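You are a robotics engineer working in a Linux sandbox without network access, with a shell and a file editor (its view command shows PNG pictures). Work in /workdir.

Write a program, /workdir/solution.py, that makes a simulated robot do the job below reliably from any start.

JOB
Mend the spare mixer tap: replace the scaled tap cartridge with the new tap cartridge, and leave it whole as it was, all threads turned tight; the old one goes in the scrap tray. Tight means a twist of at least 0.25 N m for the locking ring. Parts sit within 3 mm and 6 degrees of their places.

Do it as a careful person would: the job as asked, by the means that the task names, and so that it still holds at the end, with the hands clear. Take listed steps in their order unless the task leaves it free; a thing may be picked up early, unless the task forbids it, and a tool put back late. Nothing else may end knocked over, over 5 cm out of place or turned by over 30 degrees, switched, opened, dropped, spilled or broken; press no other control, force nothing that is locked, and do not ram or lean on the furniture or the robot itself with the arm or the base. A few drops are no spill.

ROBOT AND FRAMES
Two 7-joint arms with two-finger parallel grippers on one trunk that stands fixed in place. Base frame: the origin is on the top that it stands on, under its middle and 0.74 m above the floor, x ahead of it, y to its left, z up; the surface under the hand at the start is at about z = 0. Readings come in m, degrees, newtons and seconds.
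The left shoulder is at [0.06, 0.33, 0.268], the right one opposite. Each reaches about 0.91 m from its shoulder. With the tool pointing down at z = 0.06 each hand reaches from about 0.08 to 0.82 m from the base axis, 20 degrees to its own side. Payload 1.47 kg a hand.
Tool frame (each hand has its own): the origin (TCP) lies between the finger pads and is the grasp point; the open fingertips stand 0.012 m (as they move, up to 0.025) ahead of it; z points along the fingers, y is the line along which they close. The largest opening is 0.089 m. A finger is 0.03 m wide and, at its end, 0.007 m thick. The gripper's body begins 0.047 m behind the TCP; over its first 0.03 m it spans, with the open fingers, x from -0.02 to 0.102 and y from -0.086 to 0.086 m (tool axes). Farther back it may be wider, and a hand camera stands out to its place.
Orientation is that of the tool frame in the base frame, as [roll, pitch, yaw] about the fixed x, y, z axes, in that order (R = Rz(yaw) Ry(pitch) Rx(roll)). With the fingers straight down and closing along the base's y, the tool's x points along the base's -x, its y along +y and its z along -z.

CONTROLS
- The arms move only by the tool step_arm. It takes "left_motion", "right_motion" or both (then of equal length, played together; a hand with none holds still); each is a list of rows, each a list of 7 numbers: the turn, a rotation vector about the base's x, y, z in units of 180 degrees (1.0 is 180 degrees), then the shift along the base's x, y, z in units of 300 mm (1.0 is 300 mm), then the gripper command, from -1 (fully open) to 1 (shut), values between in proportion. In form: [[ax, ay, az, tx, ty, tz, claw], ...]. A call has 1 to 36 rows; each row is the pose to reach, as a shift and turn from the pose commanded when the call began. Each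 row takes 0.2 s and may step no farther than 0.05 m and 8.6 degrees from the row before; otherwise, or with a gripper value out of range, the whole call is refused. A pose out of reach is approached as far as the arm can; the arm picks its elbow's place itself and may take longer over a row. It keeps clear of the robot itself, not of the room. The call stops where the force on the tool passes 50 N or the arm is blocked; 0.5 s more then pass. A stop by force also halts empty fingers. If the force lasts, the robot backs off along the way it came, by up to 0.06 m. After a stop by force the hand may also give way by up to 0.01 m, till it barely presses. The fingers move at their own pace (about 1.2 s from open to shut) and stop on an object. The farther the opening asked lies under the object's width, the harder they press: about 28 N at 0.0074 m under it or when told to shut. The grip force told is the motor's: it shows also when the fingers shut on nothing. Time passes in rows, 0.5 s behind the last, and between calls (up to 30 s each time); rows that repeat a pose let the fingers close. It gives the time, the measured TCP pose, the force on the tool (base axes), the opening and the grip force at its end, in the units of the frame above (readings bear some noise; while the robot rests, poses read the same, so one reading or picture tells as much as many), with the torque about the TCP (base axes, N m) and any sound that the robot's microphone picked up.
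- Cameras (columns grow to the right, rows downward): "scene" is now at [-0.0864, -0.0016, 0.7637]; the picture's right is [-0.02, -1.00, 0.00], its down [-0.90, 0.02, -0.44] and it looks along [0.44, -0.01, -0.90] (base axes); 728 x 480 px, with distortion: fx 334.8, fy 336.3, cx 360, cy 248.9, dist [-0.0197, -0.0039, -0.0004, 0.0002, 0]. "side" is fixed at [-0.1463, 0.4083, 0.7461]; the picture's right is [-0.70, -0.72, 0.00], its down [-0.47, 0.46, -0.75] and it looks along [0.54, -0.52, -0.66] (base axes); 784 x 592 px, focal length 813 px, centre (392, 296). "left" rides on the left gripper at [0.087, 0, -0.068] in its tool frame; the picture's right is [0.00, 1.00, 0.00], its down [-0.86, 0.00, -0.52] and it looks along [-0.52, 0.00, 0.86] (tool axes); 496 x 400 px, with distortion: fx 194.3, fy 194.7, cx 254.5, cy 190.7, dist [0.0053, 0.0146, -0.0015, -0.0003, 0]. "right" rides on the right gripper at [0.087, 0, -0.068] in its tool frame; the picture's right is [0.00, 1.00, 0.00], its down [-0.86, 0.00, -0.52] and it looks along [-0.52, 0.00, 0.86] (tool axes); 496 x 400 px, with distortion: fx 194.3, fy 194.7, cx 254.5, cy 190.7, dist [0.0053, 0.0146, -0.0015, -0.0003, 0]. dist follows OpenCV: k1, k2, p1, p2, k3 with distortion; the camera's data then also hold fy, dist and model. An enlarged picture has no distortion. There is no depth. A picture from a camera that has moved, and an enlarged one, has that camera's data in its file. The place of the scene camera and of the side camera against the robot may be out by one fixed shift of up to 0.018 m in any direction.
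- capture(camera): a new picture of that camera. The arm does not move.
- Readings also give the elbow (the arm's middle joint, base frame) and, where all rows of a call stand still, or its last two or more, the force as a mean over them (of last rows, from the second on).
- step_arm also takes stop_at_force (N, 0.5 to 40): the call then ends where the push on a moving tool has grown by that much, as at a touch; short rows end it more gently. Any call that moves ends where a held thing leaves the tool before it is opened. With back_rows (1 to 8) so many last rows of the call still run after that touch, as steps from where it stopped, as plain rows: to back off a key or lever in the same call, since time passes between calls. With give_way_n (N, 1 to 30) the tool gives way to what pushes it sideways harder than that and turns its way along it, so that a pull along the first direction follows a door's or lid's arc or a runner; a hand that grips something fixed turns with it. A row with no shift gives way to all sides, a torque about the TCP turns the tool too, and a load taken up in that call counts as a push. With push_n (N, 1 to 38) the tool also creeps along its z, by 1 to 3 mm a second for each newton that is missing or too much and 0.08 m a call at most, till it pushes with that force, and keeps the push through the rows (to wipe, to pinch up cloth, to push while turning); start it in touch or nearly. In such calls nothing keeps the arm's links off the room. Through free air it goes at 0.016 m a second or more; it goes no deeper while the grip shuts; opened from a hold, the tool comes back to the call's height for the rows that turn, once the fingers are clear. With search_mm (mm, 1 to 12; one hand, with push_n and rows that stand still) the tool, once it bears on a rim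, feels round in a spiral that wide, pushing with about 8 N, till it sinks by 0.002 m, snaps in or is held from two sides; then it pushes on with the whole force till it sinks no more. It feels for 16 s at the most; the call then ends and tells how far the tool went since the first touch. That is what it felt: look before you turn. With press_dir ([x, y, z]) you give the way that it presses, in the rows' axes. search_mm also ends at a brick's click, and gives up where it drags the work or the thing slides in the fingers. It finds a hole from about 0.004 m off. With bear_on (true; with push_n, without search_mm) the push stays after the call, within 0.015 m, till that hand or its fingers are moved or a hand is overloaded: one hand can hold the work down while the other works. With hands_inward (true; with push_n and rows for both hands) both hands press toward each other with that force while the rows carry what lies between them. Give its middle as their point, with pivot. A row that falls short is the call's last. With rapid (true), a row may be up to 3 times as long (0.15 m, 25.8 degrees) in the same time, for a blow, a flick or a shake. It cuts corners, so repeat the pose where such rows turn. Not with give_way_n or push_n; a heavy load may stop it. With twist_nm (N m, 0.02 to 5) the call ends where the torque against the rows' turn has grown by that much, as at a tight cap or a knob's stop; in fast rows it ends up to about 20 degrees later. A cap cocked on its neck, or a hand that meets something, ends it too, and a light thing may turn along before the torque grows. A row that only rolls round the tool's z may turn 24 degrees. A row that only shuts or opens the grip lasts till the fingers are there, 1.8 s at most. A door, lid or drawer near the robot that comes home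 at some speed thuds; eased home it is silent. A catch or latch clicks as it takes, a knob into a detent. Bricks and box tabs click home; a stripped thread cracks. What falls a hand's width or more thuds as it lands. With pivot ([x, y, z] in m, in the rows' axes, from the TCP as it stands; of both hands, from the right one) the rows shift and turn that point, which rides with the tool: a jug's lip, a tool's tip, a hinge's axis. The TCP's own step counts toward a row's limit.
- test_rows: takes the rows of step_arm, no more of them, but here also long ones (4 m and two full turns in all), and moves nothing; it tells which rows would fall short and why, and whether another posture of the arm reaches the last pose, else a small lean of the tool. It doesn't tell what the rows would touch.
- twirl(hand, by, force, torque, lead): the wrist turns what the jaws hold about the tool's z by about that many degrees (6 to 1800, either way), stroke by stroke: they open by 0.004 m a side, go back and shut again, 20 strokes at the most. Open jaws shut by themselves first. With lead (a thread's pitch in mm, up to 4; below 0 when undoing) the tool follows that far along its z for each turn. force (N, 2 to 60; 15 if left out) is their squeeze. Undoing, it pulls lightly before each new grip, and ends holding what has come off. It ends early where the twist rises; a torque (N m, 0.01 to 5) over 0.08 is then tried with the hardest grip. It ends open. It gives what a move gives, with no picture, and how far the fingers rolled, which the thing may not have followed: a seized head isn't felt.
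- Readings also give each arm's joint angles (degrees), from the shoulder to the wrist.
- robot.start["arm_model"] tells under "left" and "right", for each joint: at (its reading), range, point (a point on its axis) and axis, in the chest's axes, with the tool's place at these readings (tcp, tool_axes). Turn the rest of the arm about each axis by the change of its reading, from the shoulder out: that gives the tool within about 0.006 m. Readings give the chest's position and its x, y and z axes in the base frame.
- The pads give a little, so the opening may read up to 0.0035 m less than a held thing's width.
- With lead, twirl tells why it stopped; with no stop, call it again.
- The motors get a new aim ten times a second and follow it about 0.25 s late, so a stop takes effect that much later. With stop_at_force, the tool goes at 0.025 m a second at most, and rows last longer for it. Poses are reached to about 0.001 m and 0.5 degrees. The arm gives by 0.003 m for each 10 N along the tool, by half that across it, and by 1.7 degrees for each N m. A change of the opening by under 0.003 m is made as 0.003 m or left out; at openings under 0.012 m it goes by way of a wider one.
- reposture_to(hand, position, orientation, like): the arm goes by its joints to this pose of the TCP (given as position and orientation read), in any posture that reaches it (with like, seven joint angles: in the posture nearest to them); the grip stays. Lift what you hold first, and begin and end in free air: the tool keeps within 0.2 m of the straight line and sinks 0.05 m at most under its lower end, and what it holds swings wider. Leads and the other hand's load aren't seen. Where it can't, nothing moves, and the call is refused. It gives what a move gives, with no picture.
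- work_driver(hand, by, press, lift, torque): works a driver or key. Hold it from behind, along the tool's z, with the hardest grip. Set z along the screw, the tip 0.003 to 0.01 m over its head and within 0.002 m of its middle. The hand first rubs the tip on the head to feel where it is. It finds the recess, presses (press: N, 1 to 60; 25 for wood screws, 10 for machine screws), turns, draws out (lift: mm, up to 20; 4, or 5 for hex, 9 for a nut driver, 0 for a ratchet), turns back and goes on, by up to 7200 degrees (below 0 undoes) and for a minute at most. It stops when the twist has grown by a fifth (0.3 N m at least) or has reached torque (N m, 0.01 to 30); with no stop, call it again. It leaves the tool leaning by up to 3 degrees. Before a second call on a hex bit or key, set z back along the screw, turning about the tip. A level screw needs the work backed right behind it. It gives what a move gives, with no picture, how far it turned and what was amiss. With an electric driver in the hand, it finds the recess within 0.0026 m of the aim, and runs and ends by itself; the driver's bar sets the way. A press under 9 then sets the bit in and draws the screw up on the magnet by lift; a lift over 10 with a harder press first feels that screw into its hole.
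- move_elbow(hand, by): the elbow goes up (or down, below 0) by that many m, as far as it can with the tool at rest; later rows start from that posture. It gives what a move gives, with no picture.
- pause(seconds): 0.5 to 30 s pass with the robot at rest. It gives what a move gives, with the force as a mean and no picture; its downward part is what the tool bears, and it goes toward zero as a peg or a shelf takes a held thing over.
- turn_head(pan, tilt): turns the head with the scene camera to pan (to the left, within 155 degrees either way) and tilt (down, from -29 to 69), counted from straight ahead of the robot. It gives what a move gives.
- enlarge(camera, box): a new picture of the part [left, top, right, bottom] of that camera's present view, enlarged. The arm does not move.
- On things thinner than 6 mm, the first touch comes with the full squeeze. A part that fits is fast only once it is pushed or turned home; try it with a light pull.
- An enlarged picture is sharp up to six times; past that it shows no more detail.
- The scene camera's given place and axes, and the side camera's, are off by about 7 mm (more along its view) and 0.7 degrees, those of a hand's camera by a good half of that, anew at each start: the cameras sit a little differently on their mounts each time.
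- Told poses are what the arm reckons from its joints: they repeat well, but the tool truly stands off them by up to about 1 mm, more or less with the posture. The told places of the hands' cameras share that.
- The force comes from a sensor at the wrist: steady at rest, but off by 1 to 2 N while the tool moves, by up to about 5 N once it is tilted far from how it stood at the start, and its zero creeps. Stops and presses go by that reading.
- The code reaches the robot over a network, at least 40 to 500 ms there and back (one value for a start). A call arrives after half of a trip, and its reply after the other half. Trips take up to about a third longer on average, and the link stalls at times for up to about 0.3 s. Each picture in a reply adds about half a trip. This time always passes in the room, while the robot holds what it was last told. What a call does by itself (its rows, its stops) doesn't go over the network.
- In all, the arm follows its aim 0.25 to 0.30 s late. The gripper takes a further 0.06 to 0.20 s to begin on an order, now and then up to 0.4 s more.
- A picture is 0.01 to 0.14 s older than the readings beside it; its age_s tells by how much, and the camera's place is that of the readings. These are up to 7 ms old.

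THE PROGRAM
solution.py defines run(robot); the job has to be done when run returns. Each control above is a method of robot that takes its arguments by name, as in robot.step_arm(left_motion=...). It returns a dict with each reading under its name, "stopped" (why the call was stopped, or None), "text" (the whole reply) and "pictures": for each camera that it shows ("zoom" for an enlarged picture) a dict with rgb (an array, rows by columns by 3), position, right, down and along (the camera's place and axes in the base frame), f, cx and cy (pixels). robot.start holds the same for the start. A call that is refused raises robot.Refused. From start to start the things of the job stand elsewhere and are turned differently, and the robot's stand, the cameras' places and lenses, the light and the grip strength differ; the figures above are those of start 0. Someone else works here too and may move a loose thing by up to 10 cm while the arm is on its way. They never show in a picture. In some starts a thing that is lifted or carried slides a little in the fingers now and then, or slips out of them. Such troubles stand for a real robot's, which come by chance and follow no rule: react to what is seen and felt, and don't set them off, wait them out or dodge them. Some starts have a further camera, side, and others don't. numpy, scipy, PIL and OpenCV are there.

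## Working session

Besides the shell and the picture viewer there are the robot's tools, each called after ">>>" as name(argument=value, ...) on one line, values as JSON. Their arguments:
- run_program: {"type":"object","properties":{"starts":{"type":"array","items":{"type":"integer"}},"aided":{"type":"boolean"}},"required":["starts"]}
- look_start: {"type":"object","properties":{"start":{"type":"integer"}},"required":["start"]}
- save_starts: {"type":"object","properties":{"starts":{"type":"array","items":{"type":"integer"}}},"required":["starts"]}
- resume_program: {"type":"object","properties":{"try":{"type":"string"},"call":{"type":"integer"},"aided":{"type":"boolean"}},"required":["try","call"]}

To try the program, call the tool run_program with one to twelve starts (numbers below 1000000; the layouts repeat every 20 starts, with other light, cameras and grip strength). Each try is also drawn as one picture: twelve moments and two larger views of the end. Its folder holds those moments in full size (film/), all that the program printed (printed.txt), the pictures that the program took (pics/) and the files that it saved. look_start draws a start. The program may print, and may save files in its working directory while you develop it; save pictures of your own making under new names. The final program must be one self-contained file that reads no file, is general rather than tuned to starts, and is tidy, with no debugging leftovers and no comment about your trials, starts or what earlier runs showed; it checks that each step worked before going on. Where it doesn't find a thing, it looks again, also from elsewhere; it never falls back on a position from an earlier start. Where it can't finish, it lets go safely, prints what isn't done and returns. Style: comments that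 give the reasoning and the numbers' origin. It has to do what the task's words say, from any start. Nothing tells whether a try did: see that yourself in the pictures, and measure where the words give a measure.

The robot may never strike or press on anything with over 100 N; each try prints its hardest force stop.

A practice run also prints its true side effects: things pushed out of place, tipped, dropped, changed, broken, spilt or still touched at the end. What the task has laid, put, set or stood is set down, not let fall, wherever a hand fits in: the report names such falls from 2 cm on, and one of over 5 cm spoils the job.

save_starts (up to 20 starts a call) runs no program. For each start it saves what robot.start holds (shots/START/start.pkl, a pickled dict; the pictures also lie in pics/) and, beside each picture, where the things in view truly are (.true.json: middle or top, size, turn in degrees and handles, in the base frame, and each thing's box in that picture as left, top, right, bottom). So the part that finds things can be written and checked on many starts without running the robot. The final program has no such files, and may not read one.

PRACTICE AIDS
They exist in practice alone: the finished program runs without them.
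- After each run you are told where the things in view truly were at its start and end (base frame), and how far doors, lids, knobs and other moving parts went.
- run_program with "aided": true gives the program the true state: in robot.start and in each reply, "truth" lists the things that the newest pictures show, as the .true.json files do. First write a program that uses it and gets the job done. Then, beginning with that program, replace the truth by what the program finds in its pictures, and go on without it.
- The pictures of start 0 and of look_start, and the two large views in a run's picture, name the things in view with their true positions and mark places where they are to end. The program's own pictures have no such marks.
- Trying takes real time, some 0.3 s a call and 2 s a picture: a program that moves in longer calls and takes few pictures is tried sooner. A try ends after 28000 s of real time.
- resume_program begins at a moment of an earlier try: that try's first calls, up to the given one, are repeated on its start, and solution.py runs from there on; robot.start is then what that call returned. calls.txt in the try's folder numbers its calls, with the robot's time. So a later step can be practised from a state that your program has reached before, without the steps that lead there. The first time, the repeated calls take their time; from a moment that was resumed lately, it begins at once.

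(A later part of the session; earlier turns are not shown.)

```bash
        steps = [("find the things", self.survey), ("measure the tap", lambda: self.insist(self.calibrate))]
        for verb, step, parts in (("take off", self.take_off, (HANDLE, DOME, RING)), ("scrap", self.scrap, (OLD,)),
                                  ("fit", self.put_on, (NEW, RING, DOME, HANDLE))):
            steps += [(f"{verb} the {part.name}", functools.partial(self.insist, step, part)) for part in parts]
        return steps


def run(robot):
    job = Job(robot)
    steps = job.steps()
    try:
        while steps:
            steps[0][1]()
            steps.pop(0)
    except (Mishap, Failed, robot.Refused) as error:
        print(f"Stopped: {error}. Not done: {'; '.join(name for name, _ in steps)}.")
    job.wind_up()
    if not steps:
        print("The tap has its new cartridge and is whole again; the old one is in the scrap tray.")
E
sed -i 's/^import itertools/import functools\nimport itertools/' dev/v2/p1_base.py
cat > dev/v2/harness.py <<'E'


# ======================= development harness (not part of the final program) =======================
import pickle as _pk, time as _tm, traceback as _tb
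_LOG=open('log.txt','w'); _J=[]; _N=[0,0]; _TRUTH={}
def _log(*a): print(*a,file=_LOG,flush=True)
def _fmt(v):
    if isinstance(v,Part): return v.name
    if isinstance(v,Match): return f'<{_fmt(v.pose)} s={v.score:.2f}>'
    if isinstance(v,Pose): return f'({v.pos[0]*1000:.1f},{v.pos[1]*1000:.1f},{v.pos[2]*1000:.1f}|{v.yaw:.1f},{min(v.tilt,180-v.tilt) if v.tilt>100 else v.tilt:.1f})'
    if isinstance(v,(float,np.floating)): return f'{v:.4g}'
    if isinstance(v,np.ndarray): return str(np.round(v,3).tolist()) if v.size<4 else f'[{len(v)}]'
    if isinstance(v,(list,tuple)): return '['+','.join(_fmt(x) for x in v)+']' if len(v)<4 else f'[{len(v)}]'
    if isinstance(v,(str,int,bool,type(None),np.bool_)): return str(v)
    return type(v).__name__
_D=[0]
def _wrap(cls,name,after=None):
    f=getattr(cls,name)
    def g(self,*a,**k):
        _log('  '*_D[0]+f'{_N[0]} {name}({",".join(_fmt(x) for x in a)})'); _D[0]+=1
        try: r=f(self,*a,**k)
        except Exception as e:
            if not getattr(e,'_seen',0): e._seen=1; _log('  '*_D[0]+f'!! {type(e).__name__}: {e} | at {_fmt(_J[0].left.pose)} gap {_J[0].left.gap}')
            raise
        finally: _D[0]-=1
        t=(_fmt(r) if r is not None else '')+(' '+after(self) if after else '')
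        if t: _log('  '*_D[0]+'  -> '+t)
        return r
    setattr(cls,name,g)
for _n in 'survey calibrate find_loose hold_tap let_tap_go grip_on_tap pick_up set_down pull unscrew take_off scrap bring push start_thread screw tighten press put_on check_seated regroup wind_up choose measure_on_tap measure_loose measure_in_hand seek let_go'.split():
    if hasattr(Job,_n): _wrap(Job,_n)
for _n in ('find_tap','measure_tap','measure_spout'): _wrap(Job,_n,lambda s:_fmt(s.tap))
_wrap(Job,'measure_tray',lambda s:_fmt(s.around[SCRAP_TRAY])); _wrap(Job,'map_bench',lambda s:str(len(s.bench)))
_wrap(Eyes,'calibrate',lambda s:_fmt(s.fix.pos*1000))
_call=Rig.call
def _c(self,control,**k):
    r=_call(self,control,**k); _N[0]+=1
    ex=[l[:150] for l in r['text'].split('\n') if not l.startswith(('left_','right_','time_s','chest','head','left joints','right joints')) and 'of its own' not in l and 'stops so far' not in l and l!='taken' and 'every row' not in l]
    for t in r.get('truth') or []:
        if 'centre' in t: _TRUTH[t['name']]=t
    if control in('step_arm','pause') and _J:
        h=_J[0].right if 'right_motion' in k else _J[0].left
        _log('  '*_D[0]+f'. {_N[0]} {h.name[0]} {_fmt(h.pose)} F={np.round(h.force,1).tolist()} T={h.twist:.2f} g={h.gap} t={r["time_s"]}')
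    if ex: _log('  '*_D[0]+f'# {_N[0]} {control} {ex}')
    return r
Rig.call=_c
_view=Eyes.view
def _v(self,name,picture,rgb,screens):
    v=_view(self,name,picture,rgb,screens); v.k=_N[0]; v.im=np.ascontiguousarray(rgb[:,:,::-1])
    cv2.imwrite(f'raw{v.k:04d}.png',v.im)
    _pk.dump(dict(name=name,f=v.f,centre=v.centre,camera=tuple(v.camera),tool=tuple(self.hand.pose),gap=self.hand.gap,truth=dict(_TRUTH)),open(f'raw{v.k:04d}.pkl','wb'))
    return v
Eyes.view=_v
def _draw(v,shape,m,tag):
    _log('  '*_D[0]+f'~ v{v.k:04d} {tag}')
    if m.pose is not None:
        P,_,_=shape.outline(m.pose.inverse()(v.camera.pos)); ok=v.shows(m.pose(P),[(shape,m.pose)]); v.im=v.im.copy()
        for q in v.pixels(m.pose(P[ok])): cv2.circle(v.im,(int(q[0]*16),int(q[1]*16)),12,(0,255,0),-1,cv2.LINE_AA,4)
    cv2.imwrite(f'v{v.k:04d}.jpg',v.im)
_search,_refine=View.search,View.refine; _IN=[0]
def _s(self,shape,*a,**k):
    _IN[0]+=1; t=_tm.process_time(); r=_search(self,shape,*a,**k); _IN[0]-=1
    sec=[m.score for m in r[1:] if length(m.pose.pos-r[0].pose.pos)>0.004]+[0]
    _draw(self,shape,r[0],f'search {_fmt(r[0])} 2nd {sec[0]:.2f} {_tm.process_time()-t:.1f}s'); return r
def _r(self,shape,*a,**k):
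    r=_refine(self,shape,*a,**k)
    if not _IN[0]: _draw(self,shape,r,f'refine {_fmt(r)}')
    return r
View.search,View.refine=_s,_r
_init=Job.__init__
def _i(self,robot): _init(self,robot); _J.append(self)
Job.__init__=_i
_run=run
def run(robot):
    try: _run(robot)
    except Exception: _log(_tb.format_exc()); print(_tb.format_exc()[-700:])
    _log('END calls',_N[0],'cpu',_tm.process_time())
E
cat > dev/v2/build.sh <<'E'
#!/bin/bash
# build.sh [dev]
cd /workdir/dev/v2; cat p1_base.py p2_shapes.py p3_vision.py p4_robot.py p5_job.py > /workdir/dev/v2/clean.py
if [ "$1" = dev ]; then cat clean.py harness.py > /workdir/solution.py; else cp clean.py /workdir/solution.py; fi
python3 -m pyflakes clean.py 2>/dev/null; python3 -c "import ast;ast.parse(open('/workdir/solution.py').read())"; wc -l clean.py
E
chmod +x dev/v2/build.sh; dev/v2/build.sh dev
```

```text
1457 clean.py
```

```bash
cd /workdir && ls && ls dev dev/v2 && cat dev/v2/build.sh && cat dev/v2/p1_base.py dev/v2/p2_shapes.py
```

```text
dev
pics
runs
shots
solution.py
start0
dev:
data.py
holdgeo.py
kin.py
lib0.py
mont.py
ov.py
prof.py
v1
v2

dev/v2:
build.sh
clean.py
harness.py
p1_base.py
p2_shapes.py
p3_vision.py
p4_robot.py
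p5_job.py
t.py
#!/bin/bash
# build.sh [dev]
cd /workdir/dev/v2; cat p1_base.py p2_shapes.py p3_vision.py p4_robot.py p5_job.py > /workdir/dev/v2/clean.py
if [ "$1" = dev ]; then cat clean.py harness.py > /workdir/solution.py; else cp clean.py /workdir/solution.py; fi
python3 -m pyflakes clean.py 2>/dev/null; python3 -c "import ast;ast.parse(open('/workdir/solution.py').read())"; wc -l clean.py
import functools
import itertools
from collections import namedtuple

import cv2
import numpy as np
from scipy import ndimage
from scipy.optimize import least_squares
from scipy.spatial.transform import Rotation

# ------------------------------------------------------------------ geometry
# Metres and degrees throughout; only the shapes are written in millimetres.

MM = 0.001
AHEAD, LEFT, UP = np.eye(3)
STILL = np.zeros(3)


def wrap(angle):
    return (angle + 180) % 360 - 180


def heading(azimuth):
    return np.array([np.cos(np.radians(azimuth)), np.sin(np.radians(azimuth)), 0])


def bearing(vector):
    return float(np.degrees(np.arctan2(vector[1], vector[0])))


def length(vectors):
    return np.linalg.norm(vectors, axis=-1)


def at(xy, z):
    return np.array([xy[0], xy[1], z])


def turn(axis, angle):
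    return Rotation.from_rotvec(np.asarray(axis, float) * angle, degrees=True).as_matrix()


def pointing_down(azimuth):
    """Tool axes with the fingers down and the hand camera out toward this azimuth."""
    return np.column_stack([heading(azimuth), heading(azimuth - 90), -UP])


def yaws(start, stop, step):
    return [turn(UP, yaw) for yaw in np.arange(start, stop, step)]


def grid(centre, reach, step):
    """Level square of points round a centre."""
    line = np.arange(-round(reach / step), round(reach / step) + 1) * step
    return centre + np.stack(np.meshgrid(line, line, [0]), -1).reshape(-1, 3)


class Pose(namedtuple("Pose", "rot pos")):
    """A frame: its axes as columns, and its origin."""

    def __matmul__(self, other):
        return Pose(self.rot @ other.rot, self.rot @ other.pos + self.pos)

    def __call__(self, points):
        return points @ self.rot.T + self.pos

    def inverse(self):
        return Pose(self.rot.T, -self.pos @ self.rot)

    def shifted(self, shift):
        return Pose(self.rot, self.pos + shift)

    def raised_to(self, height):
        return Pose(self.rot, at(self.pos, max(height, self.pos[2])))

    def turn_to(self, other):
        """Rotation vector, in the outer frame, that gives this frame the other's axes."""
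        return Rotation.from_matrix(other.rot @ self.rot.T).as_rotvec(degrees=True)

    @property
    def yaw(self):
        return bearing(self.rot[:, 0])

    @property
    def tilt(self):
        """Angle between the z axis and straight up."""
        return float(np.degrees(np.arccos(np.clip(self.rot[2, 2], -1, 1))))


def upright(pos, yaw=0.0):
    return Pose(turn(UP, yaw), np.asarray(pos, float))


# -------------------------------------------------------------------- shapes

# Colours as (log red/green, log blue/green, tolerance), read off pictures of the
# things. Ratios of channels hardly change with the light.
COLOURS = {
    "green": (-0.16, -0.15, 0.14), "red": (0.90, -0.09, 0.45), "blue": (-0.55, 0.45, 0.50),
    "grey": (0.06, -0.04, 0.17), "brass": (0.27, -0.88, 0.30), "scale": (0.13, -0.24, 0.13),
}


def circle(r, z, y=0.0, count=12):
    """Points on a level circle."""
    angle = np.arange(count) * 2 * np.pi / count
    return np.column_stack([r * np.cos(angle), y + r * np.sin(angle), np.full(count, z)])


class Shape:
    """A rigid thing as a camera sees it: edges, round walls and patches of colour."""

    def __init__(self):
        self.edges = []     # (points, tangents, weight): edges fixed on the thing
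        self.rods = []      # (start, end, radius, weight): solid, with sides that show as edges
        self.boxes = []     # (low corner, high corner): solid
        self.patches = []   # (colour, points)

    def rim(self, r, z, weight=1.0, y=0.0):
        count = int(np.clip(2 * r, 10, 36))
        tangents = np.cross(UP, circle(1, 0, count=count))
        self.edges.append((circle(r, z, y, count) * MM, tangents, weight))
        return self

    def line(self, start, end, weight=1.0):
        along = np.subtract(end, start)
        points = start + np.linspace(0.06, 0.94, 14)[:, None] * along
        self.edges.append((points * MM, np.tile(along / length(along), (14, 1)), weight))
        return self

    def frame(self, corners, weight=1.0):
        for start, end in zip(corners, np.roll(corners, 1, axis=0)):
            self.line(start, end, weight)
        return self

    def rod(self, start, end, r, weight=1.0):
        self.rods.append((np.multiply(start, MM), np.multiply(end, MM), r * MM, weight))
        return self

    def wall(self, r, bottom, top, weight=1.0):
        return self.rod((0, 0, bottom), (0, 0, top), r, weight)

    def box(self, low, high):
        self.boxes.append((np.multiply(low, MM), np.multiply(high, MM)))
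        return self

    def patch(self, colour, points):
        self.patches.append((colour, np.reshape(points, (-1, 3)) * MM))
        return self

    def add(self, other, height):
        """Stack another shape on the same axis."""
        lift = UP * height
        self.edges += [(points + lift, tangents, weight) for points, tangents, weight in other.edges]
        self.rods += [(start + lift, end + lift, r, weight) for start, end, r, weight in other.rods]
        self.boxes += [(low + lift, high + lift) for low, high in other.boxes]
        self.patches += [(colour, points + lift) for colour, points in other.patches]
        return self

    @property
    def middle(self):
        points = np.vstack([edge[0] for edge in self.edges])
        return (points.min(0) + points.max(0)) / 2

    @property
    def extent(self):
        return length(np.ptp(np.vstack([edge[0] for edge in self.edges]), axis=0))

    def skin(self, step):
        """Points on the surfaces of the solids, at most step apart."""
        def spread(low, high):
            return np.linspace(low, high, int(np.ceil(length(np.atleast_1d(high - low)) / step)) + 1)
        points = []
        for low, high in self.boxes:
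            for face in range(3):
                lines = [[a, b] if k == face else spread(a, b) for k, (a, b) in enumerate(zip(low, high))]
                points.append(np.stack(np.meshgrid(*lines), -1).reshape(-1, 3))
        for start, end, r, _ in self.rods:
            axes = Rotation.align_vectors([end - start], [UP])[0].as_matrix()
            hoop = circle(1, 0, count=int(np.ceil(2 * np.pi * r / step)) + 3) @ axes.T
            points += [middle + hoop * r for middle in spread(start, end)]
            points += [middle + hoop * inner for middle in (start, end) for inner in spread(0.0, r)]
        return np.vstack(points)

    def outline(self, eye):
        """Edge points, their tangents and weights, with the rods' sides as seen from eye."""
        edges = list(self.edges)
        for start, end, r, weight in self.rods:
            axis = (end - start) / length(end - start)
            toward = eye - start - axis * ((eye - start) @ axis)
            if weight and length(toward) > r:
                graze = np.degrees(np.arccos(r / length(toward)))
                count = int(np.clip(length(end - start) / 0.003, 4, 14))
                middle = start + np.linspace(0.1, 0.9, count)[:, None] * (end - start)
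                for side in (graze, -graze):
                    out = turn(axis, side) @ toward * r / length(toward)
                    edges.append((middle + out, np.tile(axis, (count, 1)), weight))
        return (np.vstack([edge[0] for edge in edges]), np.vstack([edge[1] for edge in edges]),
                np.concatenate([np.full(len(edge[0]), edge[2]) for edge in edges]))

    def hides(self, points, eye):
        """Which points have a solid between them and the eye.

        Each ray is cut to the stretch that lies inside a solid. The solids are taken a
        little small, so that they do not hide their own edges.
        """
        shrink, rays = 0.2 * MM, eye - points + 1e-9
        stretches = []
        for low, high in self.boxes:
            cuts = np.sort([(low + shrink - points) / rays, (high - shrink - points) / rays], axis=0)
            stretches.append((cuts[0].max(-1), cuts[1].min(-1)))
        for start, end, r, _ in self.rods:
            axis = (end - start) / length(end - start)
            ends = np.sort([(start - points) @ axis + shrink, (end - points) @ axis - shrink] / (rays @ axis), axis=0)
            out, across = np.cross(points - start, axis), np.cross(rays, axis)
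            rate = (across ** 2).sum(-1)
            nearest = -(out * across).sum(-1) / rate
            half = np.sqrt(np.maximum(nearest ** 2 - ((out ** 2).sum(-1) - (r - shrink) ** 2) / rate, 0))
            stretches.append((np.maximum(nearest - half, ends[0]), np.minimum(nearest + half, ends[1])))
        first = 1.5 * MM / length(rays)
        return np.any([np.maximum(enter, first) < np.minimum(leave, 1) for enter, leave in stretches], axis=0)


def handle_shape():
    """x runs along the lever; the blue dot lies to its left."""
    shape = Shape().wall(22, 0, 27.4, 0.5).wall(18.6, 27, 31, 0).box((18, -10, 23), (89, 10, 30))
    shape.rim(22, 0, 0.3).rim(22, 27.4).rim(18.6, 31).rim(2.5, 31, 2, y=8).rim(2.5, 31, 2, y=-8)
    shape.line((22, 10, 30), (87, 10, 30.5)).line((22, -10, 30), (87, -10, 30.5))
    return shape.patch("grey", circle(14, 31)).patch("blue", (0, 8, 31)).patch("red", (0, -8, 31))


def dome_shape():
    shape = Shape().wall(27.5, 0, 22.8, 0.5).wall(26, 22, 26, 0).wall(21, 25, 27.6, 0)
    shape.rim(27.5, 0, 0.3).rim(27.5, 22.8, 0.5).rim(26.1, 26).rim(13.1, 27.6, 1.5)
    return shape.patch("grey", circle(18, 28))


def ring_shape():
    shape = Shape().wall(24, 0, 16.5).wall(22, 16, 18, 0)
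    shape.rim(24, 0).rim(24, 16.5, 0.5).rim(23.2, 17.6, 0.5).rim(12.6, 18)
    return shape.patch("brass", np.vstack([circle(18.5, 18), circle(24, 8)]))


def cartridge_shape(body, head):
    shape = Shape().wall(17.5, 0, 37).wall(12, 36, 52.5).wall(10, 52, 54, 0).wall(4.5, 53, 74.4)
    shape.rim(17.5, 0.5).rim(17.5, 6.2).rim(17.5, 37).rim(12, 37.5).rim(12, 52.5).rim(11, 54.2)
    shape.rim(4.5, 74.5, 2).rim(3, 76)
    shape.patch(body, np.vstack([circle(17.5, 25), circle(15, 38)]))
    return shape.patch(head, np.vstack([circle(8.5, 54), circle(12, 47)]))


def body_shape():
    """The bare tap on its block; x runs along the spout."""
    shape = Shape().box((-60, -60, 0), (120, 60, 36))
    for z, weight in ((36, 1.0), (0, 0.4)):
        shape.frame([(-60, -60, z), (120, -60, z), (120, 60, z), (-60, 60, z)], weight)
    shape.wall(27.5, 36, 132.3, 0.7).wall(20.6, 132, 146.8)
    shape.rim(30, 41, 0.7).rim(27.5, 132.3).rim(20.6, 134).rim(20.6, 146.8).rim(18.5, 147.6)
    shape.rod((27, 0, 78), (100, 0, 94), 11.4).rod((108, 0, 80), (108, 0, 107), 12, 0)
    return shape.patch("brass", circle(20.6, 141))


def tray_shape(colour):
    shape = Shape().frame([(100, 100, 12), (100, -100, 12), (-100, -100, 12), (-100, 100, 12)])
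    for low, high in ((-100, -93), (93, 100)):
        shape.box((low, -100, 0), (high, 100, 12)).box((-100, low, 0), (100, high, 12))
    return shape.patch(colour, grid(UP * 4, 80, 40))


def leaflet_shape():
    """A board that leans back along y from its foot edge, with its prop behind."""
    shape = Shape().frame([(-210, 0, 0), (210, 0, 0), (210, 135, 265), (-210, 135, 265)])
    for share in np.linspace(0.01, 1, 14):
        shape.box((-210, 135 * share, 265 * share - 20), (210, 193, 265 * share))
    return shape.patch("grey", [(x, 135 * s, 265 * s) for x in (-195, 0, 195) for s in (0.05, 0.5, 0.95)])


def posts_shape():
    """The robot's own posts: those of the two arms, and that of the head with its foot."""
    shape = Shape().wall(45, 0, 600, 0).box((0, -25, 0), (90, 25, 60))
    return shape.rod((60, 330, 0), (60, 330, 340), 70, 0).rod((60, -330, 0), (60, -330, 340), 70, 0)


def fingertips(gap):
    """How far the fingertips stand ahead of the TCP: they swing forward as they close."""
    return np.interp(gap, [0.024, 0.043, 0.055, 0.073, 0.089], [24.6, 23.4, 21.7, 17.5, 12]) * MM


def hand_shape(gap, camera=True):
    """The gripper in its tool frame: fingers, knuckles, linkage, body, wrist and camera."""
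    half, tip = gap / 2 / MM, fingertips(gap) / MM
    shape = Shape()
    for side in (1, -1):
        for width, outer, back, front in ((15, 9, -20, tip), (15, 14, -20, tip - 18), (18, 30, -42, tip - 38)):
            low, high = sorted([side * half, side * (half + outer)])
            shape.box((-width, low, back), (width, high, front))
    shape.box((-20, -52 - 0.78 * half, -85), (20, 52 + 0.78 * half, -45)).box((-20, -49, -85), (35, 49, -47))
    shape.box((-35, -49, -160), (35, 49, -85)).box((-54, -16, -115), (-30, 16, -78)).wall(48, -300, -160, 0)
    return shape.box((0, -20, -97), (107, 20, -63)) if camera else shape


def tap_shape(parts):
    shape = body_shape()
    for part in parts:
        shape.add(part.shape, part.seat)
    return shape


# width   the finger gap when the part is gripped
# grip    height of the TCP over the part's bottom; the fingertips stay 2 to 4 mm clear of the
#         table, or of the cartridge's shoulder
# seat    height of the part's bottom on the whole tap
# entry   height of its bottom when it can first touch the tap on its way down
Part = namedtuple("Part", "name shape width height grip seat entry")
HANDLE = Part("tap handle", handle_shape(), 0.0435, 0.031, 0.026, 0.166, 0.188)
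DOME = Part("dome cover", dome_shape(), 0.0548, 0.028, 0.0255, 0.134, 0.156)
RING = Part("locking ring", ring_shape(), 0.0476, 0.018, 0.0245, 0.137, 0.156)
OLD = Part("scaled cartridge", cartridge_shape("scale", "scale"), 0.024, 0.076, 0.065, 0.112, 0.148)
NEW = Part("new cartridge", cartridge_shape("blue", "grey"), 0.024, 0.076, 0.065, 0.112, 0.148)
PARTS_TRAY, SCRAP_TRAY = tray_shape("green"), tray_shape("red")
LEAFLET, POSTS = leaflet_shape(), posts_shape()
```

```bash
cd /workdir && cat dev/v2/p3_vision.py dev/v2/p4_robot.py
```

```text
# -------------------------------------------------------------------- vision
# A thing is found by laying its shape over a picture: the score is high where the picture has
# edges along the shape's edges and the right colours on its patches. A true match scores 0.4
# to 1, chance stays under 0.3.

Match = namedtuple("Match", "pose score")
NO_MATCH = Match(None, 0.0)


def sliding(by, yaw=0.0, rise=0.0):
    """The moves, as (shift, turn), by which a standing thing's pose may be off."""
    moves = [(AHEAD * by, STILL), (LEFT * by, STILL)]
    return moves + [(STILL, UP * yaw)] * bool(yaw) + [(UP * rise, STILL)] * bool(rise)


class View:
    """An undistorted picture with its camera, and the things known to stand in its way."""

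    def __init__(self, name, rgb, f, centre, camera, screens):
        self.name, self.rgb = name, rgb.astype(np.float32)
        self.f, self.centre, self.camera, self.screens = f, np.array(centre), camera, screens
        self.size = np.array(rgb.shape[1::-1])
        self.maps = {}

    def pixels(self, points):
        seen = self.camera.inverse()(points)
        return seen[..., :2] / np.maximum(seen[..., 2:], MM) * self.f + self.centre

    def covers(self, points):
        pixels = self.pixels(points)
        return ((pixels > 2) & (pixels < self.size - 3)).all(-1)

    def shows(self, points, also=()):
        """Which points are in the picture and not hidden."""
        shown = self.covers(points)
        for shape, pose in [*self.screens, *also]:
            local = pose.inverse()
            shown &= ~shape.hides(local(points), local(self.camera.pos))
        return shown

    def sample(self, image, points):
        """Values of a picture-sized array at a table of points; 0 outside the picture."""
        return cv2.remap(image, self.pixels(points).astype(np.float32), None, cv2.INTER_LINEAR)

    def hues(self):
        red, green, blue = cv2.split(np.log(cv2.GaussianBlur(self.rgb, (0, 0), 1) + 4))
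        return np.dstack([red - green, blue - green])

    def colour(self, name):
        """1 where the picture has this colour, falling to 0 beyond its tolerance."""
        if name not in self.maps:
            off = length(self.hues() - COLOURS[name][:2]) / COLOURS[name][2]
            glare = self.rgb.max(-1) > 250      # a burnt-out pixel may be of any colour
            self.maps[name] = np.maximum(1 / (1 + off ** 4), 0.6 * glare).astype(np.float32)
        return self.maps[name]

    def edges(self, blur):
        """Edge direction as a doubled angle, so that light-dark and dark-light count alike.

        Strength is taken against the neighbourhood, as chrome gives faint and glaring edges
        side by side. The floor of 0.04 keeps wood grain and picture noise from counting.
        """
        blur = 2 ** (round(2 * np.log2(max(blur, 0.8))) / 2)
        if blur not in self.maps:
            image = cv2.GaussianBlur(np.log(self.rgb + 20), (0, 0), blur)
            image = 2 * image - image.mean(-1, keepdims=True)     # hue counts double
            dy, dx = (slope * blur for slope in np.gradient(image, axis=(0, 1)))
            xx, yy, xy = (dx * dx).sum(-1), (dy * dy).sum(-1), (dx * dy).sum(-1)
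            level = 0.3 * (xx + yy) + 1.2 * cv2.GaussianBlur(xx + yy, (0, 0), 2 * blur) + 0.04 ** 2
            self.maps[blur] = np.dstack([(xx - yy) / level, 2 * xy / level]).astype(np.float32)
        return self.maps[blur]

    def scorer(self, shape, pose, grain, coloured=True, screened=True):
        """A function that rates poses near this one, with edges blurred to about grain."""
        eye = pose.inverse()(self.camera.pos)

        def shown(local):
            return ~shape.hides(local, eye) & (self.shows if screened else self.covers)(pose(local))
        points, tangents, weights = shape.outline(eye)
        kept = shown(points)
        points, tangents, weights = points[kept], tangents[kept], weights[kept]
        if len(points) < 25:
            return lambda rots, places: np.zeros(len(places))
        step = self.pixels(pose(points + tangents * MM)) - self.pixels(pose(points))
        angle = 2 * np.arctan2(step[:, 1], step[:, 0])
        wanted = -np.column_stack([np.cos(angle), np.sin(angle)]) * (weights / weights.sum())[:, None]
        depth = np.median(self.camera.inverse()(pose(points))[:, 2])
        edges = self.edges(grain * self.f / max(depth, 0.05))
        patches = [(self.colour(name), spots[shown(spots)]) for name, spots in shape.patches if coloured]

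        def score(rots, places):
            def placed(local):
                return local @ np.swapaxes(rots, -1, -2) + places[:, None]
            fit = np.einsum("pnk,nk->p", self.sample(edges, placed(points)), wanted)
            hues = [self.sample(image, placed(spots)).mean(1) for image, spots in patches if len(spots)]
            return fit * (0.25 + 0.75 * np.mean(hues, 0)) if hues else fit
        return score

    def refine(self, shape, pose, moves, coarse, fine):
        """Best pose nearby: clouds of poses shrink round their best members, on ever sharper edges."""
        random = np.random.default_rng(0)
        moves = np.array([np.r_[shift, spin] for shift, spin in moves], float)
        for grain, width in zip(np.geomspace(coarse, fine, 3), (1, 0.5, 0.25)):
            score = self.scorer(shape, pose, grain, coloured=False)
            middle, spread = np.zeros(len(moves)), np.eye(len(moves)) * width ** 2
            for _ in range(2 + len(moves)):
                cloud = random.multivariate_normal(middle, spread, 40 * len(moves))
                cloud[0] = middle
                rots = Rotation.from_rotvec((cloud @ moves)[:, 3:], degrees=True).as_matrix() @ pose.rot
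                places = pose.pos + (cloud @ moves)[:, :3]
                best = np.argsort(-score(rots, places), kind="stable")[:len(cloud) // 8]
                off = cloud[best] - middle
                middle, spread = cloud[best].mean(0), 0.8 * off.T @ off / len(best) + 0.1 * spread
            pose = Pose(rots[best[0]], places[best[0]])
        return Match(pose, float(self.scorer(shape, pose, fine)(pose.rot, pose.pos[None])[0]))

    def search(self, shape, rots, places, step, moves, fine=0.0003, keep=4):
        """Try every turn at every place (step apart) and refine the best few; best first.

        The outline changes with the line of sight, so it is drawn anew for each 9 cm tile.
        """
        places = places[self.covers(places + shape.middle @ rots[0].T)]
        if not len(places):
            return [NO_MATCH]
        tiles = np.unique((places - places.min(0)) // 0.09, axis=0, return_inverse=True)[1].ravel()
        rated = np.zeros((len(rots), len(places)))
        for (row, rot), tile in itertools.product(enumerate(rots), np.unique(tiles)):
            some = places[tiles == tile]
            score = self.scorer(shape, Pose(rot, some.mean(0)), step / 2, screened=not tiles.any())
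            rated[row, tiles == tile] = score(rot, some)
        found = []
        while len(found) < keep and rated.max() > 0:
            row, column = np.unravel_index(rated.argmax(), rated.shape)
            alike = np.einsum("rij,ij->r", rots, rots[row]) > 2.7      # within 30 degrees
            rated[np.ix_(alike, length(places - places[column]) < 2.5 * step)] = 0
            found.append(self.refine(shape, Pose(rots[row], places[column]), moves, max(step / 2, fine), fine))
        return sorted(found, key=lambda match: -match.score) or [NO_MATCH]


# --------------------------------------------------------------------- robot

OPEN = 0.089                                    # the largest finger gap
GIVE = np.array([0.15, 0.15, 0.3]) * MM         # how far a hand that points down gives, per newton


class Rig:
    """The robot, with its latest readings and the sounds heard so far."""

    def __init__(self, robot):
        self.robot, self.readings, self.sounds = robot, robot.start, []

    def call(self, control, **arguments):
        reply = getattr(self.robot, control)(**arguments)
        if "left_position" in reply:
            self.readings = reply
        self.sounds += [line for line in reply["text"].splitlines() if line.startswith("heard")]
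        return reply


class Hand:
    def __init__(self, rig, name):
        self.rig, self.name, self.side = rig, name, 1 if name == "left" else -1
        self.shoulder = np.array([0.06, 0.33 * self.side, 0.268])
        self.asked_gap = self.gap if self.read("finger_force") < 5 else 0.0
        self.tare()

    def read(self, what):
        return self.rig.readings[f"{self.name}_{what}"]

    @property
    def pose(self):
        rot = Rotation.from_euler("xyz", self.read("orientation"), degrees=True).as_matrix()
        return Pose(rot, np.array(self.read("position")))

    @property
    def gap(self):
        return self.read("finger_gap")

    def tare(self):
        """The wrist sensor's zero creeps, so it is taken anew just before each contact."""
        self.zero = np.r_[self.read("contact_force"), self.read("wrist_torque")]

    @property
    def force(self):
        return self.read("contact_force") - self.zero[:3]

    @property
    def twist(self):
        return self.read("wrist_torque")[2] - self.zero[5]

    def row(self, shift, spin):
        claw = np.clip(1 - 2 * self.asked_gap / OPEN, -1, 1)
        return [float(value) for value in (*np.divide(spin, 180), *np.divide(shift, 0.3), claw)]

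    def move(self, shift=STILL, spin=STILL, gap=None, step=0.035, rate=8, rest=0, **stops):
        """Shift and turn, step and rate to a row, then rest some rows. Tells why it stopped."""
        if gap is not None:
            self.asked_gap = gap
        count = int(np.clip(np.ceil(max(length(shift) / step, length(spin) / rate)), 1, 36 - rest))
        shares = np.minimum(np.arange(1, count + rest + 1) / count, 1)
        rows = [self.row(share * shift, share * spin) for share in shares]
        return self.rig.call("step_arm", **{self.name + "_motion": rows}, **stops)["stopped"]

    def go(self, pose, **how):
        return self.move(pose.pos - self.pose.pos, self.pose.turn_to(pose), **how)

    def is_at(self, pose, within=0.4 * MM):
        return length(pose.pos - self.pose.pos) < within and length(self.pose.turn_to(pose)) < 0.35

    def settle(self, pose):
        """Work off the last millimetre, which a long move leaves."""
        for _ in range(3):
            if not self.is_at(pose):
                self.go(pose, rest=1)

    def yield_and_feed(self, rise):
        """Go up or down a little, and sideways as far as the work pushes the hand."""
        self.move(at(np.clip(self.force, -8, 8) * GIVE, rise), rest=2)
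        return self.force[2]

    def load(self, push=0.0):
        """Move till the hand presses down with this force, and with none sideways."""
        for _ in range(6):
            excess = self.force - UP * push
            if length(excess) < 4:
                return
            self.move(np.clip(excess, -14, 14) * GIVE, rest=2)

    def azimuth(self, pos):
        return bearing(pos - self.shoulder)

    def roll(self, pose):
        """The last joint's angle at a pose, give or take the elbow's swing."""
        return wrap(pose.yaw - self.azimuth(pose.pos))

    def route(self, start, end, least=1):
        """Poses along a straight line, turning the way round that the last joint allows."""
        first = self.azimuth(start.pos) + self.side * self.read("joint angles")[6]
        first += wrap(start.yaw - first)
        sweep = self.azimuth(end.pos) + self.roll(end) - first
        shares = np.linspace(0, 1, max(least, int(abs(sweep) // 170) + 1) + 1)[1:]
        return [Pose(turn(UP, sweep * (share - 1)) @ end.rot, start.pos + share * (end.pos - start.pos))
                for share in shares]

    def stretch(self, pose):
        """Distance from the shoulder to the wrist: the arm spans 0.18 to 0.64 m.

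        In the arm model the wrist lies 0.247 m behind the TCP and 0.076 m off the tool's axis.
        """
        wrist = pose.inverse()(self.shoulder) + UP * 0.247
        return np.hypot(length(wrist[:2]) - 0.076, wrist[2])

    def reaches(self, poses):
        rows = [self.row(pose.pos - self.pose.pos, self.pose.turn_to(pose)) for pose in poses]
        return "every row is in reach" in self.rig.call("test_rows", **{self.name + "_motion": rows})["text"]


class Eyes:
    """Takes views with the scene camera and the left hand's camera."""

    def __init__(self, rig, hand):
        self.rig, self.hand = rig, hand
        self.wide = {name: rig.readings["pictures"][name] for name in ("scene", "left")}
        self.mount = hand.pose.inverse() @ self.told(self.wide["left"])
        self.fix = upright(STILL)      # how the hand camera sits against its told pose

    @staticmethod
    def told(picture):
        axes = np.column_stack([picture["right"], picture["down"], picture["along"]])
        return Pose(Rotation.from_matrix(axes).as_matrix(), np.array(picture["position"]))

    def view(self, name, picture, rgb, screens):
        camera = self.told(picture) @ self.fix if name == "left" else self.told(picture)
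        return View(name, rgb, picture["f"], (picture["cx"], picture["cy"]), camera, screens)

    def look(self, name, screens=()):
        picture = self.wide[name] = self.rig.call("capture", camera=name)["pictures"][name]
        plain = np.array([[picture["f"], 0, picture["cx"]], [0, picture["f"], picture["cy"]], [0, 0, 1]])
        lens = plain.copy()
        lens[1, 1] = picture.get("fy", picture["f"])
        bend = cv2.initUndistortRectifyMap(lens, np.array(picture.get("dist", np.zeros(5)), float), None,
                                           plain, picture["rgb"].shape[1::-1], cv2.CV_32FC1)
        rgb = cv2.remap(picture["rgb"], *bend, cv2.INTER_LINEAR, borderMode=cv2.BORDER_REPLICATE)
        return self.view(name, picture, rgb, screens)

    def zoom(self, name, point, size, screens=()):
        """An enlarged view, about size metres high, round a point."""
        wide = self.wide[name]
        camera = self.hand.pose @ self.mount @ self.fix if name == "left" else self.told(wide)
        seen = camera.inverse()(point)
        scale, bounds = wide["f"] / max(seen[2], 0.05), np.array(wide["rgb"].shape[1::-1])
        half = bounds * np.clip(size * scale / bounds[1], 1 / 6, 0.9) / 2     # sharp up to six times
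        middle = np.clip(seen[:2] * scale + (wide["cx"], wide["cy"]), half, bounds - half)
        box = [int(value) for value in (*(middle - half), *(middle + half))]
        picture = self.rig.call("enlarge", camera=name, box=box)["pictures"]["zoom"]
        return self.view(name, picture, picture["rgb"], screens)

    def calibrate(self, sightings):
        """Correct the hand camera's pose so that several (view, pose) of the fitted handle agree.

        The camera is out by about 4 mm and 0.4 degrees, far more than the parts' play allows.
        Gives the tap's pose and the misfit that is left.
        """
        marks = circle(20, 31, count=4) * MM

        def fix(x):
            return Pose(Rotation.from_rotvec(x[3:6], degrees=True).as_matrix(), x[:3] * MM)

        def handle(x):
            return upright(at(x[6:8] * MM, HANDLE.seat), x[8])

        def misfits(x):
            errors = []
            for view, pose in sightings:
                seen = view.camera.inverse()(pose(marks))
                due = (view.camera @ self.fix.inverse() @ fix(x)).inverse()(handle(x)(marks))
                errors.append((due * seen[:, 2:] / due[:, 2:] - seen)[:, :2] / (0.1 * MM))
            return np.r_[np.ravel(errors), x[:3] / 4, x[3:6] / 0.4]
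        first = sightings[0][1]
        result = least_squares(misfits, np.r_[np.zeros(6), first.pos[:2] / MM, first.yaw])
        self.fix = fix(result.x)
        return handle(result.x).shifted(-UP * HANDLE.seat), np.std(result.fun[:-6]) * 0.1 * MM


class Room:
    """Distances to the things around. Each counts as solid down to the table, so a hand that
    is clear at some pose is clear all the way up from there."""

    CELL, CORNER, COUNT = 0.005, np.array([0, -0.55, 0]), np.array([170, 260, 76])

    def __init__(self, things):
        tops = np.full(self.COUNT[:2], -1)
        for shape, pose in things:
            x, y, z = self.cells(pose(shape.skin(0.8 * self.CELL)))
            np.maximum.at(tops, (x, y), z)
        self.distance = ndimage.distance_transform_edt(np.arange(self.COUNT[2]) > tops[..., None], self.CELL)

    def cells(self, points):
        return tuple(np.clip(np.rint((points - self.CORNER) / self.CELL).astype(int), 0, self.COUNT - 1).T)

    def clearance(self, points):
        return self.distance[self.cells(points)].min()
```

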